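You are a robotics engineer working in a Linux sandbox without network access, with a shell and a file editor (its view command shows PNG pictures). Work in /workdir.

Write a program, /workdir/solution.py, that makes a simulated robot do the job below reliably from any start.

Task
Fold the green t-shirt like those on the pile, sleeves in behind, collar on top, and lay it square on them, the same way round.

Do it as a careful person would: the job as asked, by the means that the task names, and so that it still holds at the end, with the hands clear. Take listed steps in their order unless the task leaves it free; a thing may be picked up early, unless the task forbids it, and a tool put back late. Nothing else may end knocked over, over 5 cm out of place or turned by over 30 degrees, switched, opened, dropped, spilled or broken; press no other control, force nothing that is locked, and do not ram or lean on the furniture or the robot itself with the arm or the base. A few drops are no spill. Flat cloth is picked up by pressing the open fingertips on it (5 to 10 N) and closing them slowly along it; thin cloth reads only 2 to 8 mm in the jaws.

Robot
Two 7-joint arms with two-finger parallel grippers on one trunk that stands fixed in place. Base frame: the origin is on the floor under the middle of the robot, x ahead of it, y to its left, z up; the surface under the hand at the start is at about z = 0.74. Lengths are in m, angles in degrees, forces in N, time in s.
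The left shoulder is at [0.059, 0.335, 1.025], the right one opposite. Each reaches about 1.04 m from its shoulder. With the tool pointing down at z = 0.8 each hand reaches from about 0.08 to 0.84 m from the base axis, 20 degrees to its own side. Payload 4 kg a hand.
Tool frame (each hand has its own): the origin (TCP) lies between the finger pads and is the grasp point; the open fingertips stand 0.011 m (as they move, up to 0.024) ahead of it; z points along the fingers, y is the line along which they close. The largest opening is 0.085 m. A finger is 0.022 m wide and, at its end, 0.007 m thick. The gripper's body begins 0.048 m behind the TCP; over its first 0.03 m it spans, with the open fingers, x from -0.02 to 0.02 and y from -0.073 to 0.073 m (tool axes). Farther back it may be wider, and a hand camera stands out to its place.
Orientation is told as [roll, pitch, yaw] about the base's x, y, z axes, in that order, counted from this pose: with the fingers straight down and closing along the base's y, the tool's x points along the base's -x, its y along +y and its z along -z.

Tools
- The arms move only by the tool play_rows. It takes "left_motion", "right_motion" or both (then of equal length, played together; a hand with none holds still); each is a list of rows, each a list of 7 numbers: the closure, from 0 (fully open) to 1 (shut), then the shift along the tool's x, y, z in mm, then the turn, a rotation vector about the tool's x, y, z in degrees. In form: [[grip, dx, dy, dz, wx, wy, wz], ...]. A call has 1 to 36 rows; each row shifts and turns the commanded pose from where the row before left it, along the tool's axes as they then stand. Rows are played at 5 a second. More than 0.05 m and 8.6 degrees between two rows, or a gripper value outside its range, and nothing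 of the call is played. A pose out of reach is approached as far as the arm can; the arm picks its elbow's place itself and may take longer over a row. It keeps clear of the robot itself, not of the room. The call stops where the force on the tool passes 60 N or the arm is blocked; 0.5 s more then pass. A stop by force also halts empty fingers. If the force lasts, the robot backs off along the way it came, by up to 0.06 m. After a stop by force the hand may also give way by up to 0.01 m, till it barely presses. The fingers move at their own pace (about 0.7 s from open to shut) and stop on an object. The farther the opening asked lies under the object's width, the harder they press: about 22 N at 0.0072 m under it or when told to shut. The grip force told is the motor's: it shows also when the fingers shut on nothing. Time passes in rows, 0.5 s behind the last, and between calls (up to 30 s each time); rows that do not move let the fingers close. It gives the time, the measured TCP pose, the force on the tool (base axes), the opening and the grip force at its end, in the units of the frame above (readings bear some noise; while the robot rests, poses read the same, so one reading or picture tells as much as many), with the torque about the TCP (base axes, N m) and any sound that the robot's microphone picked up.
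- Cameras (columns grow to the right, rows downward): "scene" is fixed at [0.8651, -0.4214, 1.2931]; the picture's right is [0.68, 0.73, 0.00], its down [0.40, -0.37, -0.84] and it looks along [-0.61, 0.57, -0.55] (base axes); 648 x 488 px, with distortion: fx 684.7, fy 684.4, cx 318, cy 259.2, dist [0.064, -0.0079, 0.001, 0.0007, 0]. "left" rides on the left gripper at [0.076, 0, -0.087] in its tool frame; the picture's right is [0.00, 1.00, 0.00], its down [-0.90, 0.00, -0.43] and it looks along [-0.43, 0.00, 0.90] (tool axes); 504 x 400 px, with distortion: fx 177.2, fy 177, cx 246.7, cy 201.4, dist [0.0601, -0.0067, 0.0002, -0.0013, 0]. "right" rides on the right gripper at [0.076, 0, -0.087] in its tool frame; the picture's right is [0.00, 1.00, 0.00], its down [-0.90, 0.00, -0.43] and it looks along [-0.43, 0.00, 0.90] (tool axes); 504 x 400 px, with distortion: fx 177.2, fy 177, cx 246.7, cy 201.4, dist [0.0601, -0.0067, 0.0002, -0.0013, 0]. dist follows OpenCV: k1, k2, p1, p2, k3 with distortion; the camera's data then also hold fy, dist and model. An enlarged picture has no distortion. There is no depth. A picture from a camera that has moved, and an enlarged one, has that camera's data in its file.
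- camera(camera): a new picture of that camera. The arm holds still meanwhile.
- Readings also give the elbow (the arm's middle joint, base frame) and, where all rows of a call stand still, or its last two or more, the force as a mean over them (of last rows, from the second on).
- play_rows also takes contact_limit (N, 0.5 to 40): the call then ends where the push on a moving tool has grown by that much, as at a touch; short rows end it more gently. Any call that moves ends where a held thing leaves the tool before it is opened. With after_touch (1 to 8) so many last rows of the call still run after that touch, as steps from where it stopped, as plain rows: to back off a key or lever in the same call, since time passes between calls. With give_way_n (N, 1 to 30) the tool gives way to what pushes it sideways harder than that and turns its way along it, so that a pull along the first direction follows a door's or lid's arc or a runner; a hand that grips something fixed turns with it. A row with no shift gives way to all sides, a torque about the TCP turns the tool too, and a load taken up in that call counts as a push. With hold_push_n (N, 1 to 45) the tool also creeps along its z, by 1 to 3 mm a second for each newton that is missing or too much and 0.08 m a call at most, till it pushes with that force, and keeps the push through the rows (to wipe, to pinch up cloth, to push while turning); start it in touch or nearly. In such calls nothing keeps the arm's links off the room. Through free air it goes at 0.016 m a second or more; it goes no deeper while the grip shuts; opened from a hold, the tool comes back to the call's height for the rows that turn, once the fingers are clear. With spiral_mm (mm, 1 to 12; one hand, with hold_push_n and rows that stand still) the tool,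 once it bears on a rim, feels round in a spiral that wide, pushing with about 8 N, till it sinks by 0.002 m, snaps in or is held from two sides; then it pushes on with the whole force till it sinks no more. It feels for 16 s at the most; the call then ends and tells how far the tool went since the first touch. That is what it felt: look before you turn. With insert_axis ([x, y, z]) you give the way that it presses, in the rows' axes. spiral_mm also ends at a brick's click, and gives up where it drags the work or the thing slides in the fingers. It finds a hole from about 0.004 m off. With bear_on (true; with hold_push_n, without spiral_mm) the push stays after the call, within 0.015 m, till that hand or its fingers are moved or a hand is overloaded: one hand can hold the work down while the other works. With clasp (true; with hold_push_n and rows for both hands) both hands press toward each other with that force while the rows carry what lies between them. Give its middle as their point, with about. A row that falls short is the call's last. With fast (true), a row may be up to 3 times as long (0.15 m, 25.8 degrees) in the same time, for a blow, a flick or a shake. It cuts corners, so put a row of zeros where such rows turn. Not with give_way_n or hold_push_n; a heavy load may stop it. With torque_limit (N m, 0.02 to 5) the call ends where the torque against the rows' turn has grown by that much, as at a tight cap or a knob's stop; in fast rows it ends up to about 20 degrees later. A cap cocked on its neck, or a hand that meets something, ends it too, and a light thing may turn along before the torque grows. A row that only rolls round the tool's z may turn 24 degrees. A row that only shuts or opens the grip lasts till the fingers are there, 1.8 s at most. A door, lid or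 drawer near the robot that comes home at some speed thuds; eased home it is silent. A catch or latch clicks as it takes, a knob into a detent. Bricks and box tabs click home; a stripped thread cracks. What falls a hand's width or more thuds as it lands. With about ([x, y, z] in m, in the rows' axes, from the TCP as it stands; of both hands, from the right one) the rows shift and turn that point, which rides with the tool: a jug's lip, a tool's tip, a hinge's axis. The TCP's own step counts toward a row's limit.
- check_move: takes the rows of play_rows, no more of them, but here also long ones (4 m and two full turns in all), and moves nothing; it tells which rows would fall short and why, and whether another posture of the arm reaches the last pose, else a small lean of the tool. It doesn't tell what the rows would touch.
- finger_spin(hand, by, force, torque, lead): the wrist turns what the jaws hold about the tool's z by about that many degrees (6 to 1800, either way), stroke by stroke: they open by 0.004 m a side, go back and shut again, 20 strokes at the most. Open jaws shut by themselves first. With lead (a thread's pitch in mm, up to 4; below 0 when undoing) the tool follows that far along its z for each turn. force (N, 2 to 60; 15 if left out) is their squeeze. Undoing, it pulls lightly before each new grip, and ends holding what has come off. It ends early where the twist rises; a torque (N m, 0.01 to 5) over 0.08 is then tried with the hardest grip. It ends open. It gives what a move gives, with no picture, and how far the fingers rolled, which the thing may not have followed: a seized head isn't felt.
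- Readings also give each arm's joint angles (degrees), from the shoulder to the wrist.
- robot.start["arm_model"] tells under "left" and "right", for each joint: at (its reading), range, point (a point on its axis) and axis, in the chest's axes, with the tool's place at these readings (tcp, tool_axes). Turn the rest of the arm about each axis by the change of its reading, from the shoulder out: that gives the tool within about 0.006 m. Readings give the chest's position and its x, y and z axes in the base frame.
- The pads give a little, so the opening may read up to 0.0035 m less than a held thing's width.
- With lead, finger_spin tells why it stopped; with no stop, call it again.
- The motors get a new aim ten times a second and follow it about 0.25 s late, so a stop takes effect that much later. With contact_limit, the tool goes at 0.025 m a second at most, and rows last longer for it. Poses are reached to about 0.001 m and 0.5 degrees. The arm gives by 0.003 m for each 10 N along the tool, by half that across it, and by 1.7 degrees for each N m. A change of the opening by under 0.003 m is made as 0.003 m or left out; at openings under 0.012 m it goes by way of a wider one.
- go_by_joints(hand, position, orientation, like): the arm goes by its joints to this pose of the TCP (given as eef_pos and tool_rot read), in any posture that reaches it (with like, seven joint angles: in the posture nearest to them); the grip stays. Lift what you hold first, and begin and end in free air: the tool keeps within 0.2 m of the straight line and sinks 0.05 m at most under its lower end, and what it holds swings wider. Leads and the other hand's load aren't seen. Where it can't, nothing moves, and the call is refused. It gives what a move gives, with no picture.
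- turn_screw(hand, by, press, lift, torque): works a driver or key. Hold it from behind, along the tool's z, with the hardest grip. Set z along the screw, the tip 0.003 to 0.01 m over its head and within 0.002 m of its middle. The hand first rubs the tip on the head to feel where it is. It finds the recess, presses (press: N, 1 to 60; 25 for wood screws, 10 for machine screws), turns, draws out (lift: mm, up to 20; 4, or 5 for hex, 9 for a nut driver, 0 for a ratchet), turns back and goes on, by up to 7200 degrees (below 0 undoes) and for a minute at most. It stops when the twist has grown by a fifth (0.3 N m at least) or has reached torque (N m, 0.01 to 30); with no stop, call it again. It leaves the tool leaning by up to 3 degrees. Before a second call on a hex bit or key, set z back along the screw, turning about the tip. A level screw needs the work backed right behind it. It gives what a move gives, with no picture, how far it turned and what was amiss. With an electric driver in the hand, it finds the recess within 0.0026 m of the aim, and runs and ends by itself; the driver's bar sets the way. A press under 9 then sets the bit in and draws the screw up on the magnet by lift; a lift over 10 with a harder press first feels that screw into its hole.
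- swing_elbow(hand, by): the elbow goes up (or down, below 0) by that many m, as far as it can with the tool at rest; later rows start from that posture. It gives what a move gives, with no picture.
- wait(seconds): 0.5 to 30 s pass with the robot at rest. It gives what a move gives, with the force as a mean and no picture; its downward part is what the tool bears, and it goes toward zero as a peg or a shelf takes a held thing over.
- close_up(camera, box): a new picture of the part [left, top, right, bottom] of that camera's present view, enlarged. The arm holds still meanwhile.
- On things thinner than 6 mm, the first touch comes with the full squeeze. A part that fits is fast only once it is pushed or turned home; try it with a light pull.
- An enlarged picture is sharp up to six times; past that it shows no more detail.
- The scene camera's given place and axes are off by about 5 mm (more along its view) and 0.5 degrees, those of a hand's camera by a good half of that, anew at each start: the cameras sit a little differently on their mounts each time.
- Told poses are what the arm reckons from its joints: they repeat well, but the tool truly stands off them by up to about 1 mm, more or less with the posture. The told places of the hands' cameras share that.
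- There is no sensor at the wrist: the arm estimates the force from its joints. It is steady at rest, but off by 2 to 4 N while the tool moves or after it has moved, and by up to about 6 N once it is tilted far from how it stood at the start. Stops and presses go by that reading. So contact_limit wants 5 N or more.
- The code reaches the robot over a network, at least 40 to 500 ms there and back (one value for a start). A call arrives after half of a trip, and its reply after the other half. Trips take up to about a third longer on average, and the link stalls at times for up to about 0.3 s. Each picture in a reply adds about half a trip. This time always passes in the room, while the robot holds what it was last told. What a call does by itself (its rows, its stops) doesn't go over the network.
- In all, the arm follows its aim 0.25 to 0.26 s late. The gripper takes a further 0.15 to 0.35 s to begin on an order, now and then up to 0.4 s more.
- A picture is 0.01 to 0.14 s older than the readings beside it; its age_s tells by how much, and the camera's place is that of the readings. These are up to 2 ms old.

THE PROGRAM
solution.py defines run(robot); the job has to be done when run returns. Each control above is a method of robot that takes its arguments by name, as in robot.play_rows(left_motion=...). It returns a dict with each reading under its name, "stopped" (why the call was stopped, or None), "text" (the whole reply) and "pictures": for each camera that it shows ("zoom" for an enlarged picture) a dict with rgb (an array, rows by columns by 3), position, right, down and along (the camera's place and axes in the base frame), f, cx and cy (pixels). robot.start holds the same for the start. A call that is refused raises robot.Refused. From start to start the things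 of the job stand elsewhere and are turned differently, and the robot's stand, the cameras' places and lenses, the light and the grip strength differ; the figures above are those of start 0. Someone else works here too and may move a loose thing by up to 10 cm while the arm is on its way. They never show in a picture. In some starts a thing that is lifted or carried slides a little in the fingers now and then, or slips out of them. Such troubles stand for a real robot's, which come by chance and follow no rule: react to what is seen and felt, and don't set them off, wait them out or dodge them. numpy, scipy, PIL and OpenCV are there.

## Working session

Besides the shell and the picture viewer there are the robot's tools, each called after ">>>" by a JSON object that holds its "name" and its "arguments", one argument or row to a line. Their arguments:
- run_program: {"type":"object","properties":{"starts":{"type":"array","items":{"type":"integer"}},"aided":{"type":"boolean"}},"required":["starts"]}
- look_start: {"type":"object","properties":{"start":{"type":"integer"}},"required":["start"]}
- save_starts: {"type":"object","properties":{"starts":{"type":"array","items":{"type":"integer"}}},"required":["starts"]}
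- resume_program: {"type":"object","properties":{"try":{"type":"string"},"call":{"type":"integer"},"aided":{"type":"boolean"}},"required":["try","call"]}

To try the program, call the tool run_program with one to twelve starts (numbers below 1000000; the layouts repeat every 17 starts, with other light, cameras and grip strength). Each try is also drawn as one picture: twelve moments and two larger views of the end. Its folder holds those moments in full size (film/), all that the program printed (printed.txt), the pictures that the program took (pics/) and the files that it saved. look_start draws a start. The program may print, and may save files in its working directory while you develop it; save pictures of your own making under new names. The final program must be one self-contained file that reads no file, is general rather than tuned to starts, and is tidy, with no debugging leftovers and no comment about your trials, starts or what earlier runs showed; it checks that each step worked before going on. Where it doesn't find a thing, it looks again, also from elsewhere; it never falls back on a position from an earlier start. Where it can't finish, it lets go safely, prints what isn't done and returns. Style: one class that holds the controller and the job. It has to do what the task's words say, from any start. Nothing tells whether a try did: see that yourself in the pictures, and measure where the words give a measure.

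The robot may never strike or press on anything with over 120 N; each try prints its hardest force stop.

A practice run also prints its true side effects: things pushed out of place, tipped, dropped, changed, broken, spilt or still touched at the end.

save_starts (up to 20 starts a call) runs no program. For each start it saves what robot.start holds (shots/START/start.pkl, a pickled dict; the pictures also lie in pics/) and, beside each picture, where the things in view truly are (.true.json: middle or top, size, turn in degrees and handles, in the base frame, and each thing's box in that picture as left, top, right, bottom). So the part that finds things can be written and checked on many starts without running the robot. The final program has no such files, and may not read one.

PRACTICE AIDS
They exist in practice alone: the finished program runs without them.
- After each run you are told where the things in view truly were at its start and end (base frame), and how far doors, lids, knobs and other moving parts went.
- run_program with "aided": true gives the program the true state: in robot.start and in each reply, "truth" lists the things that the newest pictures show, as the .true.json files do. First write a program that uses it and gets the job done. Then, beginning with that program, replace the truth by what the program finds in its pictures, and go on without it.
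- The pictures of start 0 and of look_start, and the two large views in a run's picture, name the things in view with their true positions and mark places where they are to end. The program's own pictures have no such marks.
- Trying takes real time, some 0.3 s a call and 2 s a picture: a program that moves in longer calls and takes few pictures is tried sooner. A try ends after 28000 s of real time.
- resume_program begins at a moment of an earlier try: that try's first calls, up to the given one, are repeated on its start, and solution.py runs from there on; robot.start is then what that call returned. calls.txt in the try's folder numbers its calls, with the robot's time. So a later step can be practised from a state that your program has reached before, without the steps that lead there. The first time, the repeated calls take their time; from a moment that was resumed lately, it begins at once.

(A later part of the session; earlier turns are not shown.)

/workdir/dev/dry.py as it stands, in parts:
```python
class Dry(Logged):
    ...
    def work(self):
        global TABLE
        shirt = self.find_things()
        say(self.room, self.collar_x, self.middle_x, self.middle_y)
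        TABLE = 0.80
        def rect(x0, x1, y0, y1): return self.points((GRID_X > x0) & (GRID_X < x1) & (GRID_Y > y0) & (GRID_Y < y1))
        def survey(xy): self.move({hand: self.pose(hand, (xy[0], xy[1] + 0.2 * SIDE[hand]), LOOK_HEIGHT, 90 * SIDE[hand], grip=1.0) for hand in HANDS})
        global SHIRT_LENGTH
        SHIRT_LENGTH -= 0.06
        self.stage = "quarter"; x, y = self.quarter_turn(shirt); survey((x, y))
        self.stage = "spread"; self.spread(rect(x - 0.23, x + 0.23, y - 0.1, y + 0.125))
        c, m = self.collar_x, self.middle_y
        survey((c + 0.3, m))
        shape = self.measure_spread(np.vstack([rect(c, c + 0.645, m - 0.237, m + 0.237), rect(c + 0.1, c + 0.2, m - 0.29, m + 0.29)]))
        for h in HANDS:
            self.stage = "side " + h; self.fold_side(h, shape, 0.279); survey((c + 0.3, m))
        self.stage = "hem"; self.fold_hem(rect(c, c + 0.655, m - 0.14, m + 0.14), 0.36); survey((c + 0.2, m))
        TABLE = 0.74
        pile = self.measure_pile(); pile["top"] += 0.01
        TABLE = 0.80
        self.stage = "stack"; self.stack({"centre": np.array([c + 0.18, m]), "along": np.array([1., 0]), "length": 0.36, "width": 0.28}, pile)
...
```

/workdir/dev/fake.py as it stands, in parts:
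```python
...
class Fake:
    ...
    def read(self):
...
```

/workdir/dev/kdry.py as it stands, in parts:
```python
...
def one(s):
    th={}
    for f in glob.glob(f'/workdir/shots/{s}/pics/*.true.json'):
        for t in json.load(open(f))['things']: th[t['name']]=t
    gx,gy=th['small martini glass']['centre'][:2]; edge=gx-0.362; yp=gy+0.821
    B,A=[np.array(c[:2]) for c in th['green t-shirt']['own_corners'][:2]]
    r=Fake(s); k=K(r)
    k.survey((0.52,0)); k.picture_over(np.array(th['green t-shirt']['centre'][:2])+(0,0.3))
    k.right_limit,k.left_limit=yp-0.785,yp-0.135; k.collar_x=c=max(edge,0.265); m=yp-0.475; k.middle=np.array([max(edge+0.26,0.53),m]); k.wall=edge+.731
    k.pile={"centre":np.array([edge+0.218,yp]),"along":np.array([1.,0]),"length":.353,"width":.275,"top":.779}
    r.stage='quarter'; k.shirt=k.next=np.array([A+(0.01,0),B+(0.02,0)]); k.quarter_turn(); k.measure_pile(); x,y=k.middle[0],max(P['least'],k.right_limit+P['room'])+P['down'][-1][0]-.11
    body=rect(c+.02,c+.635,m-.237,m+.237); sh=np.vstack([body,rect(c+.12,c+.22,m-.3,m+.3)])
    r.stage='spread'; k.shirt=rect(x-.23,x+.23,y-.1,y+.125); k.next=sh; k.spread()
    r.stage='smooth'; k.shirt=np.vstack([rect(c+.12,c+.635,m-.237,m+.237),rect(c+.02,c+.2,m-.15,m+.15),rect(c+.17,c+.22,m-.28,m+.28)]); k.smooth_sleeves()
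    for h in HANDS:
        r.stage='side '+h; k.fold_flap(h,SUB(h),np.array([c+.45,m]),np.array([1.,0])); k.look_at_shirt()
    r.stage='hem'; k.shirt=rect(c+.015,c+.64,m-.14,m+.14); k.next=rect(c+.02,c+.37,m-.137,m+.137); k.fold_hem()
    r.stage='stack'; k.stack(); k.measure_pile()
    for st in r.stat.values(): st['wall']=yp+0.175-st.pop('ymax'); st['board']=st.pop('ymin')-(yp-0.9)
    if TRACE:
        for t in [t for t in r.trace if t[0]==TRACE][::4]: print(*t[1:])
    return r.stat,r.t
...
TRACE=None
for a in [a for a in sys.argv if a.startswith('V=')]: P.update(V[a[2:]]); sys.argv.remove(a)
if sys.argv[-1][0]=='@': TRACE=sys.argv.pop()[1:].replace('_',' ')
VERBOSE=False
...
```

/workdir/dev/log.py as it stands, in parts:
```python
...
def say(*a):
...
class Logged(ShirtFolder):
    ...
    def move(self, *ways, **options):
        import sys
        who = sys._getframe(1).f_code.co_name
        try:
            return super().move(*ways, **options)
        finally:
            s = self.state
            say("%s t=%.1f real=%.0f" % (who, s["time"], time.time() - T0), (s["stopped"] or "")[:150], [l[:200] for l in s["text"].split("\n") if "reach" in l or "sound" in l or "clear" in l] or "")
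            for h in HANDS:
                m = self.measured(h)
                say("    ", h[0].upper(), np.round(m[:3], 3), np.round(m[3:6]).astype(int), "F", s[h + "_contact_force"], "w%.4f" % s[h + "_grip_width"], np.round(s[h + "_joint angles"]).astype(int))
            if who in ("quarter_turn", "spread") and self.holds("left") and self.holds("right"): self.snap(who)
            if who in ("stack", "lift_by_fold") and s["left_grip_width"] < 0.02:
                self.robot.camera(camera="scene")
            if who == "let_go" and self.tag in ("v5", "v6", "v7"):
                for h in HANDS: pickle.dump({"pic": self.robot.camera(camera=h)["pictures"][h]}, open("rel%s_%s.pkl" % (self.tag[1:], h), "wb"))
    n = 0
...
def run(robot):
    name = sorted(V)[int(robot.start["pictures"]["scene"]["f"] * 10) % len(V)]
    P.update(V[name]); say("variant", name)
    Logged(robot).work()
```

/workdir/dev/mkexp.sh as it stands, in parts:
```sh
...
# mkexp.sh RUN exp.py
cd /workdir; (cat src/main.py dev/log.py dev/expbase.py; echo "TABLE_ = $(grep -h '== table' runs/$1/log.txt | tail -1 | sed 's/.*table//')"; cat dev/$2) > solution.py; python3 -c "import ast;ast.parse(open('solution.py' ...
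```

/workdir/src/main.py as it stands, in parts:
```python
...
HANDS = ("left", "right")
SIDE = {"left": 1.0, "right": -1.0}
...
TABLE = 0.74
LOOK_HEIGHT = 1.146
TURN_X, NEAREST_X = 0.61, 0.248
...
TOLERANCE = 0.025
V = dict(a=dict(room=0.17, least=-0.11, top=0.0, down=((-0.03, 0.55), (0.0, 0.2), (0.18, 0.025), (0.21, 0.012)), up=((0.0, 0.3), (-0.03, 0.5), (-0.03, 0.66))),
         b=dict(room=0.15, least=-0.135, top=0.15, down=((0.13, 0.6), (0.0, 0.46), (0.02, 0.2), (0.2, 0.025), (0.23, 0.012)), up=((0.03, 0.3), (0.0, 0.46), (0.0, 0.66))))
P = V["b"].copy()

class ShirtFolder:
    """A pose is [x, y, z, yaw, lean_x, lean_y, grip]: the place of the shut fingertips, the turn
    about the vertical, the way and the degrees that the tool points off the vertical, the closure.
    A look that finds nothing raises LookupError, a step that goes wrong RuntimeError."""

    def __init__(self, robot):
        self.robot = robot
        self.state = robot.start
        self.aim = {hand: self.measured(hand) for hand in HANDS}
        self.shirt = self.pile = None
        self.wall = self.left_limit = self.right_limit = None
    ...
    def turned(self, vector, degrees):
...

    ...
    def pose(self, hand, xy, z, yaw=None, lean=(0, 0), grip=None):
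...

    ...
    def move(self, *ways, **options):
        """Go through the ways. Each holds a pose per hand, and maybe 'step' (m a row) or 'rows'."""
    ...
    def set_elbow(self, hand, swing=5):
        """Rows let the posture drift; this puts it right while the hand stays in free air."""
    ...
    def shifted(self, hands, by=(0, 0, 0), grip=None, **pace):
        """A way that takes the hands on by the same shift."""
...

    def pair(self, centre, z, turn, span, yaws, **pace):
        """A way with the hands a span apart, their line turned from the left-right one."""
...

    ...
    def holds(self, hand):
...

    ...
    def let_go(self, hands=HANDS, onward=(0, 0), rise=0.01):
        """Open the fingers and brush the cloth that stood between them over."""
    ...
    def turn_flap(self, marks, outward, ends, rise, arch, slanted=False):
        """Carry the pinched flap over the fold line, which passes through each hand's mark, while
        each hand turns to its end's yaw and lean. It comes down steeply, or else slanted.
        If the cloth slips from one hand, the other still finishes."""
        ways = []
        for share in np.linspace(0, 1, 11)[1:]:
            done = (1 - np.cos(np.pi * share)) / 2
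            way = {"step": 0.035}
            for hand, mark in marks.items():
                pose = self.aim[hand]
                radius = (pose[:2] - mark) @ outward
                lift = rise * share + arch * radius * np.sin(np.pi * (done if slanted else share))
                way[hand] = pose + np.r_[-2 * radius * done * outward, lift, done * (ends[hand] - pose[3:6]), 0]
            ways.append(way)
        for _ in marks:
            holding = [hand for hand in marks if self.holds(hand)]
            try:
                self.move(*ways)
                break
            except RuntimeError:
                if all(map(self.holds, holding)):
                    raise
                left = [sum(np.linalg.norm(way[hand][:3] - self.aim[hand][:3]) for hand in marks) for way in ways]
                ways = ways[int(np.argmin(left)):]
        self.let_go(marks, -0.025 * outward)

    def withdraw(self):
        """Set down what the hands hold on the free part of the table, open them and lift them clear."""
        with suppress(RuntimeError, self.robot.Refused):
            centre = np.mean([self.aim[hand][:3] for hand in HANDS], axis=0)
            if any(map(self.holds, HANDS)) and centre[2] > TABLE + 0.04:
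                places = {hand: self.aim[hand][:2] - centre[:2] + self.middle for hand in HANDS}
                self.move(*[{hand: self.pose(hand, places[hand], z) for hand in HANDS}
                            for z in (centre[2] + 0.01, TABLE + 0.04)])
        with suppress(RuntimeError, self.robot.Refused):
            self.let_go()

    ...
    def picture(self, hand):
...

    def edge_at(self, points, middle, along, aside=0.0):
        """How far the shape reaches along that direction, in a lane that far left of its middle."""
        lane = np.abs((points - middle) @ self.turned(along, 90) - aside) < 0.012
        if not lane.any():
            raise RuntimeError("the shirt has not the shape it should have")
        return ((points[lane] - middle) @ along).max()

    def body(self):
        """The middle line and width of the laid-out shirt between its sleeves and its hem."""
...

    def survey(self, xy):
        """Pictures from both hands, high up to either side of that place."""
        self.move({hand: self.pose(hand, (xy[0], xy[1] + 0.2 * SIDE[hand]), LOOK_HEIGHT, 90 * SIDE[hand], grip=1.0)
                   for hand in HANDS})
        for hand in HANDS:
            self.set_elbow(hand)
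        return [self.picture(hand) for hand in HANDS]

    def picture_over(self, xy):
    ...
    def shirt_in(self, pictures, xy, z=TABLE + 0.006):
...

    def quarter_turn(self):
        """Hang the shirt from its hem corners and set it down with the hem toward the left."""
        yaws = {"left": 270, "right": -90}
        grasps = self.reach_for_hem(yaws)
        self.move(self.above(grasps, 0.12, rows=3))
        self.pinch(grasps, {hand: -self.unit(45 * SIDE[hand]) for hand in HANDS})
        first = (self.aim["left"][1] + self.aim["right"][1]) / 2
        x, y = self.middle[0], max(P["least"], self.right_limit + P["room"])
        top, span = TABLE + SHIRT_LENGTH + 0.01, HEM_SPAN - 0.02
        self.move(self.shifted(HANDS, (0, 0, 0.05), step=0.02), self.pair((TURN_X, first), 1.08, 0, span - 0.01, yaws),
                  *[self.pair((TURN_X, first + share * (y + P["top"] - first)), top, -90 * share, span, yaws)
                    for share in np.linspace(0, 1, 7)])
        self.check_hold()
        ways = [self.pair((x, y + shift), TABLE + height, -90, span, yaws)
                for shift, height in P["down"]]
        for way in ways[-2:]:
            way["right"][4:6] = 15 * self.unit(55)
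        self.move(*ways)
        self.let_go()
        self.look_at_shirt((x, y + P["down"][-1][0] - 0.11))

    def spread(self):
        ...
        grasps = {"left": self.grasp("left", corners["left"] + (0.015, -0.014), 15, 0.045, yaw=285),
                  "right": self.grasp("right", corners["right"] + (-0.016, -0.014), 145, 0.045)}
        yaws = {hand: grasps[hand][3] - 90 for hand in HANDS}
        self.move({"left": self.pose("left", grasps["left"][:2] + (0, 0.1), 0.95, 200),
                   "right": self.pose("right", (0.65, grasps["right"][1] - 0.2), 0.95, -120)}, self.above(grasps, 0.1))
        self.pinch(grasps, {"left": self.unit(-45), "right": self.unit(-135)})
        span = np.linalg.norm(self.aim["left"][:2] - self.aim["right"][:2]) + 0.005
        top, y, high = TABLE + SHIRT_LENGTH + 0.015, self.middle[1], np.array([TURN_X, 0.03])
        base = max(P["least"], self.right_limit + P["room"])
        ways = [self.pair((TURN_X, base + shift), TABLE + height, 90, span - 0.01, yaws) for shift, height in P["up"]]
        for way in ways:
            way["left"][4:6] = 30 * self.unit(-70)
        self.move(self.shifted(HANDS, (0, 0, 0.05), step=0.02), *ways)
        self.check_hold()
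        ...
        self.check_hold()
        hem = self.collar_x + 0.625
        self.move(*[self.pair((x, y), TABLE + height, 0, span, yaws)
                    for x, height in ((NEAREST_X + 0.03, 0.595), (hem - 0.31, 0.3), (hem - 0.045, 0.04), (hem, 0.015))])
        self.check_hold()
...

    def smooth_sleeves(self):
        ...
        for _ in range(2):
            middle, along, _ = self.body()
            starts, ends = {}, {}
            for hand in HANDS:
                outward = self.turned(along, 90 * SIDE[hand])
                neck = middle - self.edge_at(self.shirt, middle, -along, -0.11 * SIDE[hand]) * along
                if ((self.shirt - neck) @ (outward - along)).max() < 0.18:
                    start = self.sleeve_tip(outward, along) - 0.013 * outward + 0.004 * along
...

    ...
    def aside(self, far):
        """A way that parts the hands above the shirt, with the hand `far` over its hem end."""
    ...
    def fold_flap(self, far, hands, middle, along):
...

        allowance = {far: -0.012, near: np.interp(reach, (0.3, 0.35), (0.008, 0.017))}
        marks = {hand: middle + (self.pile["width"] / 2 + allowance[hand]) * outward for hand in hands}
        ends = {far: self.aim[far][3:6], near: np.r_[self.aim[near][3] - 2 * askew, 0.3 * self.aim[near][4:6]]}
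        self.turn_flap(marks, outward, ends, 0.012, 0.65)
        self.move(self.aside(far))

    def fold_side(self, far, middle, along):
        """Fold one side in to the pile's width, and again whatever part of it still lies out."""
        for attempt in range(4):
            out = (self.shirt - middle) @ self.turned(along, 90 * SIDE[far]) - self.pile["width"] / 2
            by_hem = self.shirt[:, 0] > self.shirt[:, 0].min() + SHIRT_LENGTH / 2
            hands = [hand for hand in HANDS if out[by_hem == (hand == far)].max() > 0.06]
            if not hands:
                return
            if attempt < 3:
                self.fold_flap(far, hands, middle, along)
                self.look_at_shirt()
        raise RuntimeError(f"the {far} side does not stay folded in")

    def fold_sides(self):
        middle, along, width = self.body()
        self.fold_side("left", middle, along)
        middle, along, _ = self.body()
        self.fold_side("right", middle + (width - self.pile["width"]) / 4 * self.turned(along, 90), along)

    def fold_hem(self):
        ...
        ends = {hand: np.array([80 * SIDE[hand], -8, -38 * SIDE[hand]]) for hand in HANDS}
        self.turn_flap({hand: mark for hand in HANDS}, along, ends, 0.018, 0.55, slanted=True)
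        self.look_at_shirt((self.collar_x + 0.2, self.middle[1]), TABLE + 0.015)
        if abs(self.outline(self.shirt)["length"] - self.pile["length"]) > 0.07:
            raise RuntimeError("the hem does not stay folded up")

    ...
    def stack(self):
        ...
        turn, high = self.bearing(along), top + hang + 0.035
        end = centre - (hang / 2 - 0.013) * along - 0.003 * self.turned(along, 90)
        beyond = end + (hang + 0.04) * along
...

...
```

```bash
cd /workdir && cp src/main.py src/main_027.py && python3 - <<'E'
import re
s=open('src/main.py').read()
def rep(a,b,n=1):
    global s
    assert s.count(a)==n,(a,s.count(a)); s=s.replace(a,b)
i=s.index('V = dict('); j=s.index('\n\nclass ShirtFolder')
s=s[:i]+s[j:]
rep('''        x, y = self.middle[0], max(P["least"], self.right_limit + P["room"])
''','''        x, y = self.middle[0], self.heap_y()
''')
rep('''share * (y + P["top"] - first))''','''share * (y + 0.15 - first))''')
rep('''                for shift, height in P["down"]]
''','''                for shift, height in ((0.13, 0.6), (0.0, 0.46), (0.02, 0.2), (0.2, 0.025), (0.23, 0.012))]
''')
rep('''y + P["down"][-1][0] - 0.11''','''y + 0.12''')
rep('''        base = max(P["least"], self.right_limit + P["room"])
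        ways = [self.pair((TURN_X, base + shift), TABLE + height, 90, span - 0.01, yaws) for shift, height in P["up"]]
''','''        ways = [self.pair((TURN_X, self.heap_y() + shift), TABLE + height, 90, span - 0.01, yaws)
                for shift, height in ((0.03, 0.3), (0.0, 0.46), (0.0, 0.66))]
''')
rep('''    def quarter_turn(self):''','''    def heap_y(self):
        """Where the hanging shirt is let down between its two quarter turns."""
        return max(-0.135, self.right_limit + 0.15)

    def quarter_turn(self):''')
rep('''self.pair((x, y), TABLE + height, 0, span, yaws)
                    for x, height in ((NEAREST_X + 0.03, 0.595), (hem - 0.31, 0.3), (hem - 0.045, 0.04), (hem, 0.015))])''',
'''self.pair((x, y), TABLE + height, 0, span, yaws) for x, height in
                    ((NEAREST_X + 0.03, 0.595), (hem - 0.31, 0.3), (hem - 0.045, 0.04), (hem, 0.015))])''')
rep('''                ways = ways[int(np.argmin(left)):]
        self.let_go(marks, -0.025 * outward)
''','''                ways = ways[int(np.argmin(left)):]
''')
rep('''    def survey(self, xy):
        """Pictures from both hands, high up to either side of that place."""
        self.move({hand: self.pose(hand, (xy[0], xy[1] + 0.2 * SIDE[hand]), LOOK_HEIGHT, 90 * SIDE[hand], grip=1.0)
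                   for hand in HANDS})
        for hand in HANDS:
            self.set_elbow(hand)
        return [self.picture(hand) for hand in HANDS]
''','''    def survey(self, xy, hands=HANDS):
        """Pictures from the hands, each high up to its own side of that place."""
        self.move({hand: self.pose(hand, (xy[0], xy[1] + 0.2 * SIDE[hand]), LOOK_HEIGHT, 90 * SIDE[hand], grip=1.0)
                   for hand in hands})
        for hand in hands:
            self.set_elbow(hand)
        return [self.picture(hand) for hand in hands]
''')
rep('''        allowance = {far: -0.012, near: np.interp(reach, (0.3, 0.35), (0.008, 0.017))}
''','''        allowance = {far: -0.022, near: np.interp(reach, (0.3, 0.35), (0.018, 0.03))}
''')
rep('''        self.turn_flap(marks, outward, ends, 0.012, 0.65)
        self.move(self.aside(far))
''','''        self.turn_flap(marks, outward, ends, 0.012, 0.65)
        for hand in sorted(hands, key=near.__eq__):
            if hand == near:
                self.draw_in(far, middle, along)
            self.let_go([hand], -0.025 * outward)
            self.move({hand: self.aside(far)[hand]})

    def draw_in(self, far, middle, along):
        """The hand `far` looks at the fold, while the other draws the sleeve on till the shoulder is narrow enough."""
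        near, side = HANDS[far == "left"], SIDE[far]
        outward = self.turned(along, 90 * side)
        collar = middle + ((self.shirt - middle) @ along).min() * along
        for _ in range(3):
            shirt = self.shirt_in(self.survey((self.collar_x + 0.3, self.middle[1]), [far]), middle)
            edges = [self.edge_at(shirt, collar + down * along, outward) for down in (0.07, 0.11, 0.15, 0.19)]
            excess = np.mean(edges) - self.pile["width"] / 2
            if excess < 0.003 or not self.holds(near):
                return
            pull = -min(2 * excess + 0.004, 0.035) * outward
            self.move(self.shifted([near], (*pull / 2, 0.015), rows=2), self.shifted([near], (*pull, 0), rows=2))
''')
rep('''        middle, along, width = self.body()
        self.fold_side("left", middle, along)
        middle, along, _ = self.body()
        self.fold_side("right", middle + (width - self.pile["width"]) / 4 * self.turned(along, 90), along)
''','''        middle, along, _ = self.body()
        right = self.turned(along, -90)
        edge = self.edge_at(self.shirt, middle, right)
        self.fold_side("left", middle, along)
        self.fold_side("right", middle + (self.edge_at(self.shirt, middle, right) - edge) * right, along)
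''')
rep('''0.018, 0.55, slanted=True)
''','''0.018, 0.55, slanted=True)
        self.let_go(HANDS, -0.025 * along)
''')
rep(''' * along - 0.003 * self.turned(along, 90)''',''' * along''')
open('src/main.py','w').write(s)

s=open('dev/log.py').read()
rep('''    name = sorted(V)[int(robot.start["pictures"]["scene"]["f"] * 10) % len(V)]
    P.update(V[name]); say("variant", name)
''','')
rep('''    def withdraw(self):''','''    def edge_at(self, points, middle, along, aside=0.0):
        import sys
        r = super().edge_at(points, middle, along, aside)
        f = sys._getframe(1)
        if "draw_in" in (f.f_code.co_name, f.f_back.f_code.co_name): say("  == edge %+d" % (1000 * (r - self.pile["width"] / 2)))
        return r
    def withdraw(self):''')
rep('''            if who == "let_go" and self.tag in ("v5", "v6", "v7"):
                for h in HANDS:''','''            if who == "let_go" and self.tag in ("v5", "v6", "v7"):
                for h in [h for h in HANDS if h in ways[0]]:''')
open('dev/log.py','w').write(s)
s=open('dev/kdry.py').read()
rep("max(P['least'],k.right_limit+P['room'])+P['down'][-1][0]-.11","k.heap_y()+.12")
rep("for a in [a for a in sys.argv if a.startswith('V=')]: P.update(V[a[2:]]); sys.argv.remove(a)\n","")
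open('dev/kdry.py','w').write(s)
E
awk 'length>120{print FILENAME": "FNR": "length}' src/main.py; python3 dev/kdry.py 7 12 2 16; python3 dev/kdry.py near 7 12 2 16 | grep side;  python3 dev/kdry.py far 7 12 2 16 | grep side
```

```text
start      err 0.000(16) clear 0.330(16) cam 0.243(7) q4 89(2) q6lo 74(2) q6hi 102(7) q7 156(12) q3 74(7) wall 0.166(7) low 0.371(2)
quarter    err 0.000(7) clear 0.198(12) cam 0.200(7) q4 119(2) q6lo 12(2) q6hi 103(7) q7 113(7) q3 48(7) wall 0.166(7) low 0.092(7)
spread     err 0.000(12) clear 0.187(7) cam 0.252(16) q4 128(16) q6lo 19(16) q6hi 113(7) q7 158(16) q3 34(16) wall 0.088(7) low 0.117(16)
smooth     err 0.000(16) clear 0.408(16) cam 0.253(16) q4 128(16) q6lo 20(16) q6hi 100(7) q7 134(2) q3 19(2) wall 0.166(2) low 0.120(7)
side left  err 0.000(12) clear 0.166(7) cam 0.237(16) q4 124(2) q6lo 15(16) q6hi 117(16) q7 130(16) q3 98(16) wall 0.166(2) low 0.130(12)
side right err 0.000(12) clear 0.171(12) cam 0.237(16) q4 121(16) q6lo 9(2) q6hi 117(2) q7 135(2) q3 97(2) wall 0.166(2) low 0.129(7)
hem        err 0.000(16) clear 0.291(12) cam 0.144(12) q4 125(16) q6lo 11(2) q6hi 100(7) q7 128(2) q3 48(12) wall 0.157(7) low 0.144(7)
stack      err 0.000(7) clear 0.175(16) cam 0.105(16) q4 138(2) q6lo -8(2) q6hi 100(7) q7 140(16) q3 86(12) wall 0.061(2) low 0.127(16)
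time [227, 239, 228, 232]
side left  err 0.000(16) clear 0.195(16) cam 0.186(7) q4 124(2) q6lo 17(12) q6hi 110(2) q7 130(16) q3 80(2) wall 0.166(2) low 0.130(12)
side right err 0.000(12) clear 0.164(2) cam 0.195(12) q4 121(16) q6lo 16(7) q6hi 110(16) q7 135(2) q3 81(16) wall 0.166(2) low 0.129(7)
side left  err 0.000(16) clear 0.278(16) cam 0.226(16) q4 112(7) q6lo 15(16) q6hi 117(16) q7 97(7) q3 98(16) wall 0.166(2) low 0.138(16)
side right err 0.000(16) clear 0.267(2) cam 0.229(2) q4 109(12) q6lo 9(2) q6hi 117(2) q7 90(7) q3 97(2) wall 0.166(2) low 0.143(16)
```

```bash
cd /workdir && cat src/main.py dev/log.py > solution.py && python3 -c "import ast;ast.parse(open('solution.py').read())"
```

```text
(no output)
```

>>> {"name": "run_program", "arguments": {
  "starts": [93,94,95,96,97,98,99,100,101,102,104,105],
  "aided": true
}}

```text
start 93: the program ran to its end; ended at 260 s after 120 calls; force stops 0; side effects: none; picture: runs/028_start93/film.png
truly, at the start (base frame, m): green t-shirt middle [0.42, 0.023, 0.753], its own corners (two of the hem, then the upper outer ends) [[0.624, -0.194, 0.742], [0.606, 0.226, 0.741], [0.285, 0.273, 0.75], [0.32, -0.213, 0.778]], the middle of its top edge [0.283, 0.028, 0.742], 45% lying open; folded green t-shirt middle [0.415, 0.482, 0.769], turned -89.0 degrees; small martini glass middle [0.567, -0.345, 0.796], turned 90.0 degrees; folded green t-shirt middle [0.433, 0.488, 0.749], turned -91.0 degrees
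truly, at the end (base frame, m): green t-shirt middle [0.401, 0.485, 0.793], its own corners (two of the hem, then the upper outer ends) [[0.514, 0.567, 0.781], [0.524, 0.415, 0.781], [0.494, 0.431, 0.786], [0.453, 0.457, 0.795]], the middle of its top edge [0.592, 0.52, 0.781], 30% lying open; folded green t-shirt middle [0.415, 0.482, 0.769], turned -89.0 degrees; folded green t-shirt middle [0.433, 0.488, 0.749], turned -91.0 degrees
The shirt lies folded on the pile.

start 94: the program ran to its end; ended at 255 s after 115 calls; force stops 0; side effects: none; picture: runs/028_start94/film.png
truly, at the start (base frame, m): green t-shirt middle [0.485, -0.132, 0.753], its own corners (two of the hem, then the upper outer ends) [[0.673, -0.363, 0.742], [0.688, 0.06, 0.741], [0.368, 0.127, 0.751], [0.368, -0.361, 0.777]], the middle of its top edge [0.349, -0.117, 0.742], 45% lying open; small martini glass middle [0.617, -0.495, 0.796], turned 90.0 degrees; carafe stopper middle [0.61, -0.568, 0.758], turned 90.0 degrees; small holder middle [0.61, -0.596, 0.746], turned -90.0 degrees; atomiser cap middle [0.61, -0.622, 0.764], turned 90.0 degrees; napkin middle [0.429, -0.595, 0.74], its own corners [[0.295, -0.459, 0.741], [0.291, -0.719, 0.742], [0.554, -0.726, 0.741], [0.558, -0.466, 0.741]], 100% lying open; folded green t-shirt middle [0.474, 0.332, 0.769], turned -88.0 degrees; folded green t-shirt middle [0.491, 0.338, 0.749], turned -90.0 degrees
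truly, at the end (base frame, m): green t-shirt middle [0.459, 0.327, 0.794], its own corners (two of the hem, then the upper outer ends) [[0.591, 0.402, 0.781], [0.592, 0.312, 0.786], [0.551, 0.311, 0.8], [0.509, 0.319, 0.793]], the middle of its top edge [0.643, 0.333, 0.781], 28% lying open; folded green t-shirt middle [0.474, 0.332, 0.769], turned -88.0 degrees; folded green t-shirt middle [0.491, 0.338, 0.749], turned -90.0 degrees
The shirt lies folded on the pile.

start 95: the program ran to its end; ended at 255 s after 114 calls; force stops 0; side effects: none; picture: runs/028_start95/film.png
truly, at the start (base frame, m): green t-shirt middle [0.399, 0.082, 0.753], its own corners (two of the hem, then the upper outer ends) [[0.594, -0.144, 0.742], [0.594, 0.277, 0.741], [0.276, 0.338, 0.75], [0.289, -0.15, 0.777]], the middle of its top edge [0.263, 0.093, 0.742], 45% lying open; small martini glass middle [0.567, -0.295, 0.796], turned 90.0 degrees; folded green t-shirt middle [0.423, 0.526, 0.769], turned -89.0 degrees; carafe stopper middle [0.56, -0.368, 0.758], turned 90.0 degrees; folded green t-shirt middle [0.44, 0.531, 0.749], turned -91.0 degrees; napkin middle [0.379, -0.395, 0.74], its own corners [[0.245, -0.259, 0.741], [0.241, -0.519, 0.742], [0.504, -0.526, 0.741], [0.508, -0.266, 0.741]], 100% lying open; small holder middle [0.56, -0.396, 0.746], turned -90.0 degrees; atomiser cap middle [0.56, -0.422, 0.764], turned 90.0 degrees
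truly, at the end (base frame, m): green t-shirt middle [0.41, 0.525, 0.793], its own corners (two of the hem, then the upper outer ends) [[0.507, 0.596, 0.785], [0.527, 0.487, 0.781], [0.474, 0.508, 0.784], [0.503, 0.539, 0.793]], the middle of its top edge [0.607, 0.503, 0.781], 30% lying open; small martini glass middle [0.567, -0.295, 0.796], turned 90.0 degrees; carafe stopper middle [0.56, -0.368, 0.758], turned 90.0 degrees; napkin middle [0.379, -0.395, 0.74], its own corners [[0.245, -0.259, 0.741], [0.241, -0.519, 0.742], [0.504, -0.526, 0.741], [0.508, -0.266, 0.741]], 100% lying open; small holder middle [0.56, -0.396, 0.746], turned -90.0 degrees; atomiser cap middle [0.56, -0.422, 0.764], turned 90.0 degrees
The shirt lies folded on the pile.

start 96: the program ran to its end; ended at 262 s after 116 calls; force stops 0; side effects: none; picture: runs/028_start96/film.png
truly, at the start (base frame, m): green t-shirt middle [0.539, -0.054, 0.753], its own corners (two of the hem, then the upper outer ends) [[0.74, -0.274, 0.742], [0.728, 0.147, 0.741], [0.407, 0.199, 0.75], [0.435, -0.289, 0.777]], the middle of its top edge [0.402, -0.046, 0.742], 45% lying open; folded green t-shirt middle [0.523, 0.424, 0.769], turned -86.0 degrees; folded green t-shirt middle [0.538, 0.433, 0.749], turned -89.0 degrees; small martini glass middle [0.667, -0.395, 0.796], turned 90.0 degrees; napkin middle [0.479, -0.495, 0.74], its own corners [[0.345, -0.359, 0.741], [0.341, -0.619, 0.742], [0.604, -0.626, 0.741], [0.608, -0.366, 0.741]], 100% lying open; carafe stopper middle [0.66, -0.468, 0.758], turned 90.0 degrees
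truly, at the end (base frame, m): green t-shirt middle [0.506, 0.424, 0.794], its own corners (two of the hem, then the upper outer ends) [[0.64, 0.47, 0.786], [0.635, 0.371, 0.783], [0.593, 0.426, 0.798], [0.588, 0.472, 0.788]], the middle of its top edge [0.687, 0.428, 0.781], 27% lying open; folded green t-shirt middle [0.523, 0.426, 0.769], turned -86.0 degrees; folded green t-shirt middle [0.539, 0.434, 0.749], turned -89.0 degrees; small martini glass middle [0.667, -0.395, 0.796], turned 90.0 degrees
The shirt lies folded on the pile.

start 97: the program ran to its end; ended at 285 s after 119 calls; force stops 0; side effects: none; picture: runs/028_start97/film.png
truly, at the start (base frame, m): green t-shirt middle [0.556, 0.073, 0.753], its own corners (two of the hem, then the upper outer ends) [[0.743, -0.158, 0.742], [0.757, 0.263, 0.741], [0.44, 0.333, 0.751], [0.438, -0.154, 0.778]], the middle of its top edge [0.42, 0.089, 0.742], 45% lying open; folded green t-shirt middle [0.524, 0.526, 0.769], turned -89.0 degrees; folded green t-shirt middle [0.541, 0.531, 0.749], turned -91.0 degrees
truly, at the end (base frame, m): green t-shirt middle [0.505, 0.525, 0.793], its own corners (two of the hem, then the upper outer ends) [[0.659, 0.594, 0.782], [0.631, 0.457, 0.804], [0.577, 0.508, 0.789], [0.569, 0.591, 0.795]], the middle of its top edge [0.673, 0.522, 0.781], 27% lying open; small martini glass middle [0.667, -0.295, 0.796], turned 90.0 degrees; folded green t-shirt middle [0.523, 0.526, 0.769], turned -89.0 degrees; napkin middle [0.478, -0.395, 0.74], its own corners [[0.345, -0.259, 0.741], [0.341, -0.519, 0.742], [0.604, -0.526, 0.741], [0.608, -0.266, 0.741]], 100% lying open; folded green t-shirt middle [0.541, 0.531, 0.749], turned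 -91.0 degrees; carafe stopper middle [0.66, -0.368, 0.758], turned 90.0 degrees
The shirt lies folded on the pile.

start 98: the program ran to its end; ended at 278 s after 118 calls; force stops 0; side effects: none; picture: runs/028_start98/film.png
truly, at the start (base frame, m): green t-shirt middle [0.404, 0.051, 0.753], its own corners (two of the hem, then the upper outer ends) [[0.599, -0.174, 0.742], [0.599, 0.246, 0.741], [0.279, 0.305, 0.752], [0.294, -0.182, 0.776]], the middle of its top edge [0.267, 0.062, 0.743], 45% lying open; small martini glass middle [0.567, -0.345, 0.796], turned 90.0 degrees; folded green t-shirt middle [0.423, 0.476, 0.769], turned -89.0 degrees; folded green t-shirt middle [0.44, 0.481, 0.749], turned -91.0 degrees; carafe stopper middle [0.56, -0.418, 0.758], turned 90.0 degrees; small holder middle [0.56, -0.446, 0.746], turned -90.0 degrees; atomiser cap middle [0.56, -0.472, 0.764], turned 90.0 degrees; napkin middle [0.379, -0.445, 0.74], its own corners [[0.245, -0.309, 0.741], [0.241, -0.569, 0.742], [0.504, -0.576, 0.741], [0.508, -0.316, 0.741]], 100% lying open
truly, at the end (base frame, m): green t-shirt middle [0.411, 0.475, 0.796], its own corners (two of the hem, then the upper outer ends) [[0.458, 0.506, 0.784], [0.52, 0.404, 0.781], [0.465, 0.514, 0.796], [0.456, 0.427, 0.801]], the middle of its top edge [0.602, 0.521, 0.781], 25% lying open; small martini glass middle [0.567, -0.345, 0.796], turned 90.0 degrees; folded green t-shirt middle [0.423, 0.476, 0.769], turned -89.0 degrees; folded green t-shirt middle [0.44, 0.481, 0.749], turned -91.0 degrees; carafe stopper middle [0.56, -0.418, 0.758], turned 90.0 degrees
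The shirt lies folded on the pile.

start 99: the program ran to its end; ended at 321 s after 120 calls; force stops 0; side effects: none; picture: runs/028_start99/film.png
truly, at the start (base frame, m): green t-shirt middle [0.414, 0.036, 0.753], its own corners (two of the hem, then the upper outer ends) [[0.634, -0.165, 0.742], [0.584, 0.253, 0.741], [0.26, 0.276, 0.75], [0.332, -0.208, 0.778]], the middle of its top edge [0.276, 0.031, 0.742], 45% lying open; folded green t-shirt middle [0.424, 0.526, 0.769], turned -89.0 degrees; small martini glass middle [0.567, -0.295, 0.796], turned 90.0 degrees; folded green t-shirt middle [0.441, 0.531, 0.749], turned -91.0 degrees; carafe stopper middle [0.56, -0.368, 0.758], turned 90.0 degrees; napkin middle [0.378, -0.395, 0.74], its own corners [[0.245, -0.259, 0.741], [0.241, -0.519, 0.742], [0.504, -0.526, 0.741], [0.508, -0.266, 0.741]], 100% lying open; small holder middle [0.56, -0.396, 0.746], turned -90.0 degrees; atomiser cap middle [0.56, -0.422, 0.764], turned 90.0 degrees
truly, at the end (base frame, m): green t-shirt middle [0.403, 0.535, 0.794], its own corners (two of the hem, then the upper outer ends) [[0.513, 0.588, 0.784], [0.545, 0.5, 0.791], [0.5, 0.504, 0.795], [0.48, 0.546, 0.803]], the middle of its top edge [0.595, 0.555, 0.781], 30% lying open; small martini glass middle [0.567, -0.295, 0.796], turned 90.0 degrees; carafe stopper middle [0.56, -0.368, 0.758], turned 90.0 degrees; napkin middle [0.378, -0.395, 0.74], its own corners [[0.245, -0.259, 0.741], [0.241, -0.519, 0.742], [0.504, -0.526, 0.741], [0.508, -0.266, 0.741]], 100% lying open; small holder middle [0.56, -0.396, 0.746], turned -90.0 degrees
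The shirt lies folded on the pile.

start 100: the program ran to its end; ended at 279 s after 113 calls; force stops 0; side effects: none; picture: runs/028_start100/film.png
truly, at the start (base frame, m): green t-shirt middle [0.453, -0.142, 0.753], its own corners (two of the hem, then the upper outer ends) [[0.653, -0.363, 0.742], [0.644, 0.058, 0.741], [0.324, 0.112, 0.75], [0.348, -0.376, 0.777]], the middle of its top edge [0.317, -0.133, 0.742], 45% lying open; small martini glass middle [0.567, -0.495, 0.796], turned 90.0 degrees; carafe stopper middle [0.56, -0.568, 0.758], turned 90.0 degrees; folded green t-shirt middle [0.421, 0.33, 0.769], turned -89.0 degrees; napkin middle [0.379, -0.595, 0.74], its own corners [[0.245, -0.459, 0.741], [0.241, -0.719, 0.742], [0.504, -0.726, 0.741], [0.508, -0.466, 0.741]], 100% lying open; folded green t-shirt middle [0.438, 0.335, 0.749], turned -92.0 degrees; atomiser cap middle [0.56, -0.622, 0.764], turned 90.0 degrees; small holder middle [0.56, -0.596, 0.746], turned -90.0 degrees
truly, at the end (base frame, m): green t-shirt middle [0.392, 0.333, 0.795], its own corners (two of the hem, then the upper outer ends) [[0.504, 0.402, 0.781], [0.502, 0.253, 0.781], [0.492, 0.303, 0.797], [0.473, 0.385, 0.786]], the middle of its top edge [0.59, 0.349, 0.781], 29% lying open; folded green t-shirt middle [0.421, 0.33, 0.769], turned -89.0 degrees
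The shirt lies folded on the pile.

start 101: the program ran to its end; ended at 242 s after 108 calls; force stops 0; side effects: none; picture: runs/028_start101/film.png
truly, at the start (base frame, m): green t-shirt middle [0.404, 0.101, 0.753], its own corners (two of the hem, then the upper outer ends) [[0.599, -0.124, 0.742], [0.599, 0.296, 0.741], [0.279, 0.355, 0.752], [0.294, -0.132, 0.776]], the middle of its top edge [0.267, 0.111, 0.743], 45% lying open; small martini glass middle [0.567, -0.295, 0.796], turned 90.0 degrees; folded green t-shirt middle [0.415, 0.533, 0.769], turned -89.0 degrees; folded green t-shirt middle [0.432, 0.538, 0.749], turned -92.0 degrees; carafe stopper middle [0.56, -0.368, 0.758], turned 90.0 degrees; small holder middle [0.56, -0.396, 0.746], turned -90.0 degrees; atomiser cap middle [0.56, -0.422, 0.764], turned 90.0 degrees; napkin middle [0.378, -0.395, 0.74], its own corners [[0.245, -0.259, 0.741], [0.241, -0.519, 0.742], [0.504, -0.526, 0.741], [0.508, -0.266, 0.741]], 100% lying open
truly, at the end (base frame, m): green t-shirt middle [0.4, 0.537, 0.794], its own corners (two of the hem, then the upper outer ends) [[0.514, 0.571, 0.796], [0.531, 0.503, 0.783], [0.497, 0.543, 0.795], [0.494, 0.576, 0.801]], the middle of its top edge [0.598, 0.55, 0.781], 28% lying open; small martini glass middle [0.567, -0.295, 0.796], turned 90.0 degrees; folded green t-shirt middle [0.415, 0.533, 0.769], turned -89.0 degrees; napkin middle [0.378, -0.395, 0.74], its own corners [[0.245, -0.259, 0.741], [0.241, -0.519, 0.742], [0.504, -0.526, 0.741], [0.508, -0.266, 0.741]], 100% lying open; folded green t-shirt middle [0.432, 0.538, 0.749], turned -92.0 degrees
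The shirt lies folded on the pile.

start 102: the program ran to its end; ended at 245 s after 116 calls; force stops 0; side effects: none; picture: runs/028_start102/film.png
truly, at the start (base frame, m): green t-shirt middle [0.545, -0.055, 0.753], its own corners (two of the hem, then the upper outer ends) [[0.748, -0.273, 0.742], [0.734, 0.151, 0.741], [0.41, 0.195, 0.751], [0.444, -0.291, 0.777]], the middle of its top edge [0.408, -0.049, 0.742], 45% lying open; small martini glass middle [0.667, -0.395, 0.796], turned 90.0 degrees; napkin middle [0.478, -0.495, 0.74], its own corners [[0.345, -0.359, 0.741], [0.341, -0.619, 0.742], [0.604, -0.626, 0.741], [0.608, -0.366, 0.741]], 100% lying open; carafe stopper middle [0.66, -0.468, 0.758], turned 90.0 degrees; folded green t-shirt middle [0.524, 0.426, 0.769], turned -89.0 degrees; small holder middle [0.66, -0.496, 0.746], turned -90.0 degrees; atomiser cap middle [0.66, -0.522, 0.764], turned 90.0 degrees; folded green t-shirt middle [0.541, 0.431, 0.749], turned -91.0 degrees
truly, at the end (base frame, m): green t-shirt middle [0.502, 0.428, 0.793], its own corners (two of the hem, then the upper outer ends) [[0.643, 0.474, 0.783], [0.655, 0.371, 0.789], [0.585, 0.408, 0.796], [0.578, 0.476, 0.81]], the middle of its top edge [0.671, 0.436, 0.781], 27% lying open; folded green t-shirt middle [0.523, 0.426, 0.769], turned -89.0 degrees; folded green t-shirt middle [0.541, 0.431, 0.749], turned -91.0 degrees; small martini glass middle [0.667, -0.395, 0.796], turned 90.0 degrees
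The shirt lies folded on the pile.

start 104: the program ran to its end; ended at 297 s after 113 calls; force stops 0; side effects: none; picture: runs/028_start104/film.png
truly, at the start (base frame, m): green t-shirt middle [0.42, -0.125, 0.753], its own corners (two of the hem, then the upper outer ends) [[0.604, -0.359, 0.742], [0.624, 0.061, 0.741], [0.308, 0.136, 0.751], [0.299, -0.351, 0.777]], the middle of its top edge [0.284, -0.107, 0.742], 45% lying open; small martini glass middle [0.567, -0.495, 0.796], turned 90.0 degrees; carafe stopper middle [0.56, -0.568, 0.758], turned 90.0 degrees; small holder middle [0.56, -0.596, 0.746], turned -90.0 degrees; atomiser cap middle [0.56, -0.622, 0.764], turned 90.0 degrees; napkin middle [0.379, -0.595, 0.74], its own corners [[0.245, -0.459, 0.741], [0.241, -0.719, 0.742], [0.504, -0.726, 0.741], [0.508, -0.466, 0.741]], 100% lying open; copper cup middle [0.567, -0.696, 0.761], turned 90.0 degrees; folded green t-shirt middle [0.409, 0.33, 0.769], turned -88.0 degrees; folded green t-shirt middle [0.425, 0.336, 0.749], turned -90.0 degrees
truly, at the end (base frame, m): green t-shirt middle [0.395, 0.33, 0.794], its own corners (two of the hem, then the upper outer ends) [[0.492, 0.385, 0.788], [0.519, 0.292, 0.781], [0.473, 0.353, 0.785], [0.498, 0.367, 0.787]], the middle of its top edge [0.594, 0.32, 0.781], 28% lying open; folded green t-shirt middle [0.408, 0.33, 0.769], turned -88.0 degrees; folded green t-shirt middle [0.425, 0.336, 0.749], turned -90.0 degrees
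The shirt lies folded on the pile.

start 105: the program ran to its end; ended at 280 s after 127 calls; force stops 0; side effects: none; picture: runs/028_start105/film.png
truly, at the start (base frame, m): green t-shirt middle [0.497, -0.049, 0.753], its own corners (two of the hem, then the upper outer ends) [[0.69, -0.276, 0.742], [0.697, 0.148, 0.741], [0.376, 0.208, 0.75], [0.385, -0.28, 0.777]], the middle of its top edge [0.361, -0.036, 0.742], 45% lying open; small martini glass middle [0.617, -0.395, 0.796], turned 90.0 degrees; folded green t-shirt middle [0.473, 0.426, 0.769], turned -89.0 degrees; folded green t-shirt middle [0.491, 0.431, 0.749], turned -91.0 degrees; carafe stopper middle [0.61, -0.468, 0.758], turned 90.0 degrees; napkin middle [0.429, -0.495, 0.74], its own corners [[0.295, -0.359, 0.741], [0.291, -0.619, 0.742], [0.554, -0.626, 0.741], [0.558, -0.366, 0.741]], 100% lying open; small holder middle [0.61, -0.496, 0.746], turned -90.0 degrees; atomiser cap middle [0.61, -0.522, 0.764], turned 90.0 degrees
truly, at the end (base frame, m): green t-shirt middle [0.461, 0.424, 0.792], its own corners (two of the hem, then the upper outer ends) [[0.619, 0.502, 0.784], [0.595, 0.398, 0.802], [0.547, 0.422, 0.784], [0.533, 0.396, 0.792]], the middle of its top edge [0.636, 0.425, 0.781], 29% lying open; folded green t-shirt middle [0.473, 0.426, 0.769], turned -89.0 degrees; small martini glass middle [0.617, -0.395, 0.796], turned 90.0 degrees
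The shirt lies folded on the pile.
```

```bash
cd /workdir; python3 dev/profs.py 028; python3 dev/table.py 028 | cut -c1-190; python3 dev/ends.py 028 | head -14; for r in runs/028*; do echo -n "${r: -3} "; grep -E "== edge|view v[56]" $r/log.txt | awk '/edge/{s+=$3;n++; if(n==4){printf "%+d ", s/4; s=0;n=0}}' ; echo; done;  python3 dev/final.py 028 >/dev/null; python3 dev/stages.py 028 v4:0.2:0.96:0.38 v6:0.22:0.97:0.38:0.755
```

```text
28_100 rot-2 neck+12+14 L  -6  +3  +2  -1  -8 -16 -18 -24 R  -5  -1  -2  -2  -8 -13 -17 -22 W -12  +1  +0  -4 -16
28_101 rot-4 neck -4 -4 L  -8  -4  -3  -6  -6 -10 -16 -25 R +12 +10  -6  -6  -7 -13 -19 -30 W  +3  +6  -9 -12 -14
28_102 rot-5 neck +2 +0 L  -6  -1  -1  -2  -5 -13 -20 -27 R  -5  -5  -8 -10  -9 -13 -19 -26 W -11  -7  -9 -13 -14
28_104 rot-3 neck-11-11 L  +1  -2  -6  -8 -12 -16 -18 -28 R  -1  -1  -1  +0  -5  -7 -15 -25 W  +0  -3  -7  -8 -18
28_105 rot-5 neck +8 +6 L  +8  +7  +3  -1  -9 -14 -16 -28 R +11  +6  -1  -2  -2  -5 -10 -19 W +19 +14  +2  -3 -11
028_93 rot-0 neck +8+11 L  -2  -2  -6 -10 -21 -23 -15 -16 R  +3  +5  +5  +5  +0  -5 -15 -24 W  +1  +3  +0  -4 -20
028_94 rot-4 neck -4 +0 L  +1  +1  -2  -6 -11 -16 -18 -29 R +14 +10  -8  -5  -4  -7 -16 -22 W +15 +11 -10 -12 -16
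028_95 rot-5 neck -7 -8 L  -3  +0  +2  -1  -3  -8 -18 -32 R  -3  -1  -1  -2  -7  -9 -13 -17 W  -7  +0  +0  -3 -10
028_96 rot-3 neck -5 -4 L  -9 -11 -14 -17 -19 -19 -26 -31 R  +0  -1  +0  -1  -4  -6 -11 -18 W -10 -12 -14 -18 -23
028_97 rot-5 neck +0 +4 L  -4  +0  +0  -3  -8 -13 -23 -34 R  -5  -1  +0  +0  +0  -2  -3  -8 W  -9  -2  +0  -3  -9
028_98 rot-6 neck +0 -3 L -71 -68 -65 -66 -66 -57 -43 -30 R  +6  +4  +4  +3  +0  -4 -12 -22 W -64 -63 -61 -63 -67
028_99 rot-6 neck +0 +0 L  -4  +2  +3  +1  +0  -3 -11 -29 R  +0  +3  +5  +7  +6  +2  -8 -16 W  -5  +5  +8  +9  +7
L5 mean  -7  -5  -6 -10 -14 -18 -23 -33 sd +19 +19 +18 +18 +16 +13  +8  +3
L mean  -8  -6  -7 -10 -14 -17 -20 -28 sd +19 +19 +18 +17 +16 +13  +7  +4
R mean  +2  +2  -1  -1  -3  -7 -13 -21 sd  +7  +5  +4  +4  +4  +4  +4  +5
W mean  -6  -3  -8 -11 -17 -25 -34 -49 sd +20 +19 +17 +16 +16 +13  +8  +4
28_start100 pk 0.335x0.270 hemgap  14 hang w 084 061 | neck [169  16] hem [84 71] [ 80 -78] corn [-194  116] [-182 -128] [ 142 -123] [137 133] top 0.82 | 0.372x0.280
28_start101 pk 0.334x0.265 hemgap   7 hang w 080 090 | neck [183  14] hem [100  36] [115 -32] corn [-179  124] [-165 -120] [ 137 -146] [146 138] top 0.823 | 0.373x0.266
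28_start102 pk 0.329x0.266 hemgap   4 hang w 079 068 | neck [148   7] hem [121  46] [131 -57] corn [-173  128] [-173 -129] [ 149 -126] [132 140] top 0.819 | 0.350x0.272
28_start104 pk 0.329x0.270 hemgap  -3 hang w 079 092 | neck [186 -16] hem [86 52] [110 -42] corn [-176  122] [-172 -128] [ 155 -130] [168 126] top 0.82 | 0.375x0.270
28_start105 pk 0.325x0.280 hemgap   2 hang w 073 077 | neck [163  -4] hem [147  73] [121 -30] corn [-177 -127] [ 128 -155] [149 138] [-166  126] top 0.817 | 0.350x0.288
028_start93 pk 0.344x0.273 hemgap  18 hang w 078 089 | neck [178  35] hem [100  83] [108 -69] corn [-177  117] [-167 -131] [ 168 -125] [144 161] top 0.822 | 0.377x0.284
028_start94 pk 0.329x0.268 hemgap  12 hang w 081 072 | neck [169  -5] hem [119  66] [117 -24] corn [-172  122] [-170 -133] [ 149 -138] [152 130] top 0.821 | 0.350x0.272
028_start96 pk 0.332x0.258 hemgap  -2 hang w 084 076 | neck [164  -9] hem [120  36] [108 -63] corn [-170  131] [-174 -125] [ 147 -140] [148 124] top 0.82 | 0.349x0.260
028_start97 pk 0.327x0.273 hemgap  65 hang w 080 084 | neck [150  -7] hem [137  66] [107 -71] corn [-170  139] [-176 -141] [ 130 -147] [148 127] top 0.82 | 0.342x0.285
028_start98 pk 0.332x0.215 hemgap  31 hang w 087 084 | neck [180  42] hem [36 29] [ 96 -74] corn [-165  112] [-167 -112] [ 150 -118] [176 117] top 0.825 | 0.357x0.258
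28_100 L 137 140 146 148 149 138 R 130 131 137 140 134 133 W 268 272 284 288 284 272 u -207 170 neck 169  16
28_101 L 136 135 139 141 142 141 R 129 130 134 134 141 144 W 266 266 274 276 284 286 u -185 190 neck 183  13
28_102 L 133 134 142 144 145 142 R 134 135 137 138 138 139 W 268 270 280 282 284 282 u -187 168 neck 148   7
28_104 L 129 127 132 131 131 128 R 136 136 139 143 142 143 W 266 264 272 274 274 272 u -185 189 neck 185 -16
28_105 L 133 134 141 143 143 140 R 132 139 151 158 162 153 W 266 274 292 302 306 294 u -174 174 neck 162  -3
028_93 L 137 144 153 152 157 156 R 132 131 137 134 134 135 W 270 276 290 286 292 292 u -185 198 neck 177  34
028_94 L 131 129 136 137 135 132 R 134 134 139 147 156 155 W 266 264 276 284 292 288 u -170 183 neck 168  -4
100 +3 +4 +0 -1 
101 -4 +0 
102 +3 +5 +0 -5 
104 -1 +10 +4 -1 
105 +26 +21 +12 +14 +2 
t93 +27 +13 -2 +5 +4 +1 
t94 +14 +5 +0 +0 
t95 +15 +7 +0 -1 
t96 -12 +10 +4 -1 
t97 +4 +4 +0 +13 +0 
t98 -7 +4 +1 
t99 +9 +3 -2 +10 +2 Traceback (most recent call last):
  File "/workdir/dev/ends.py", line 16, in <module>
    p=next(t for t in tr if t['name']=='folded green t-shirt'); n=next(t for t in tr if t['name']=='green t-shirt')['neck']
StopIteration
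```

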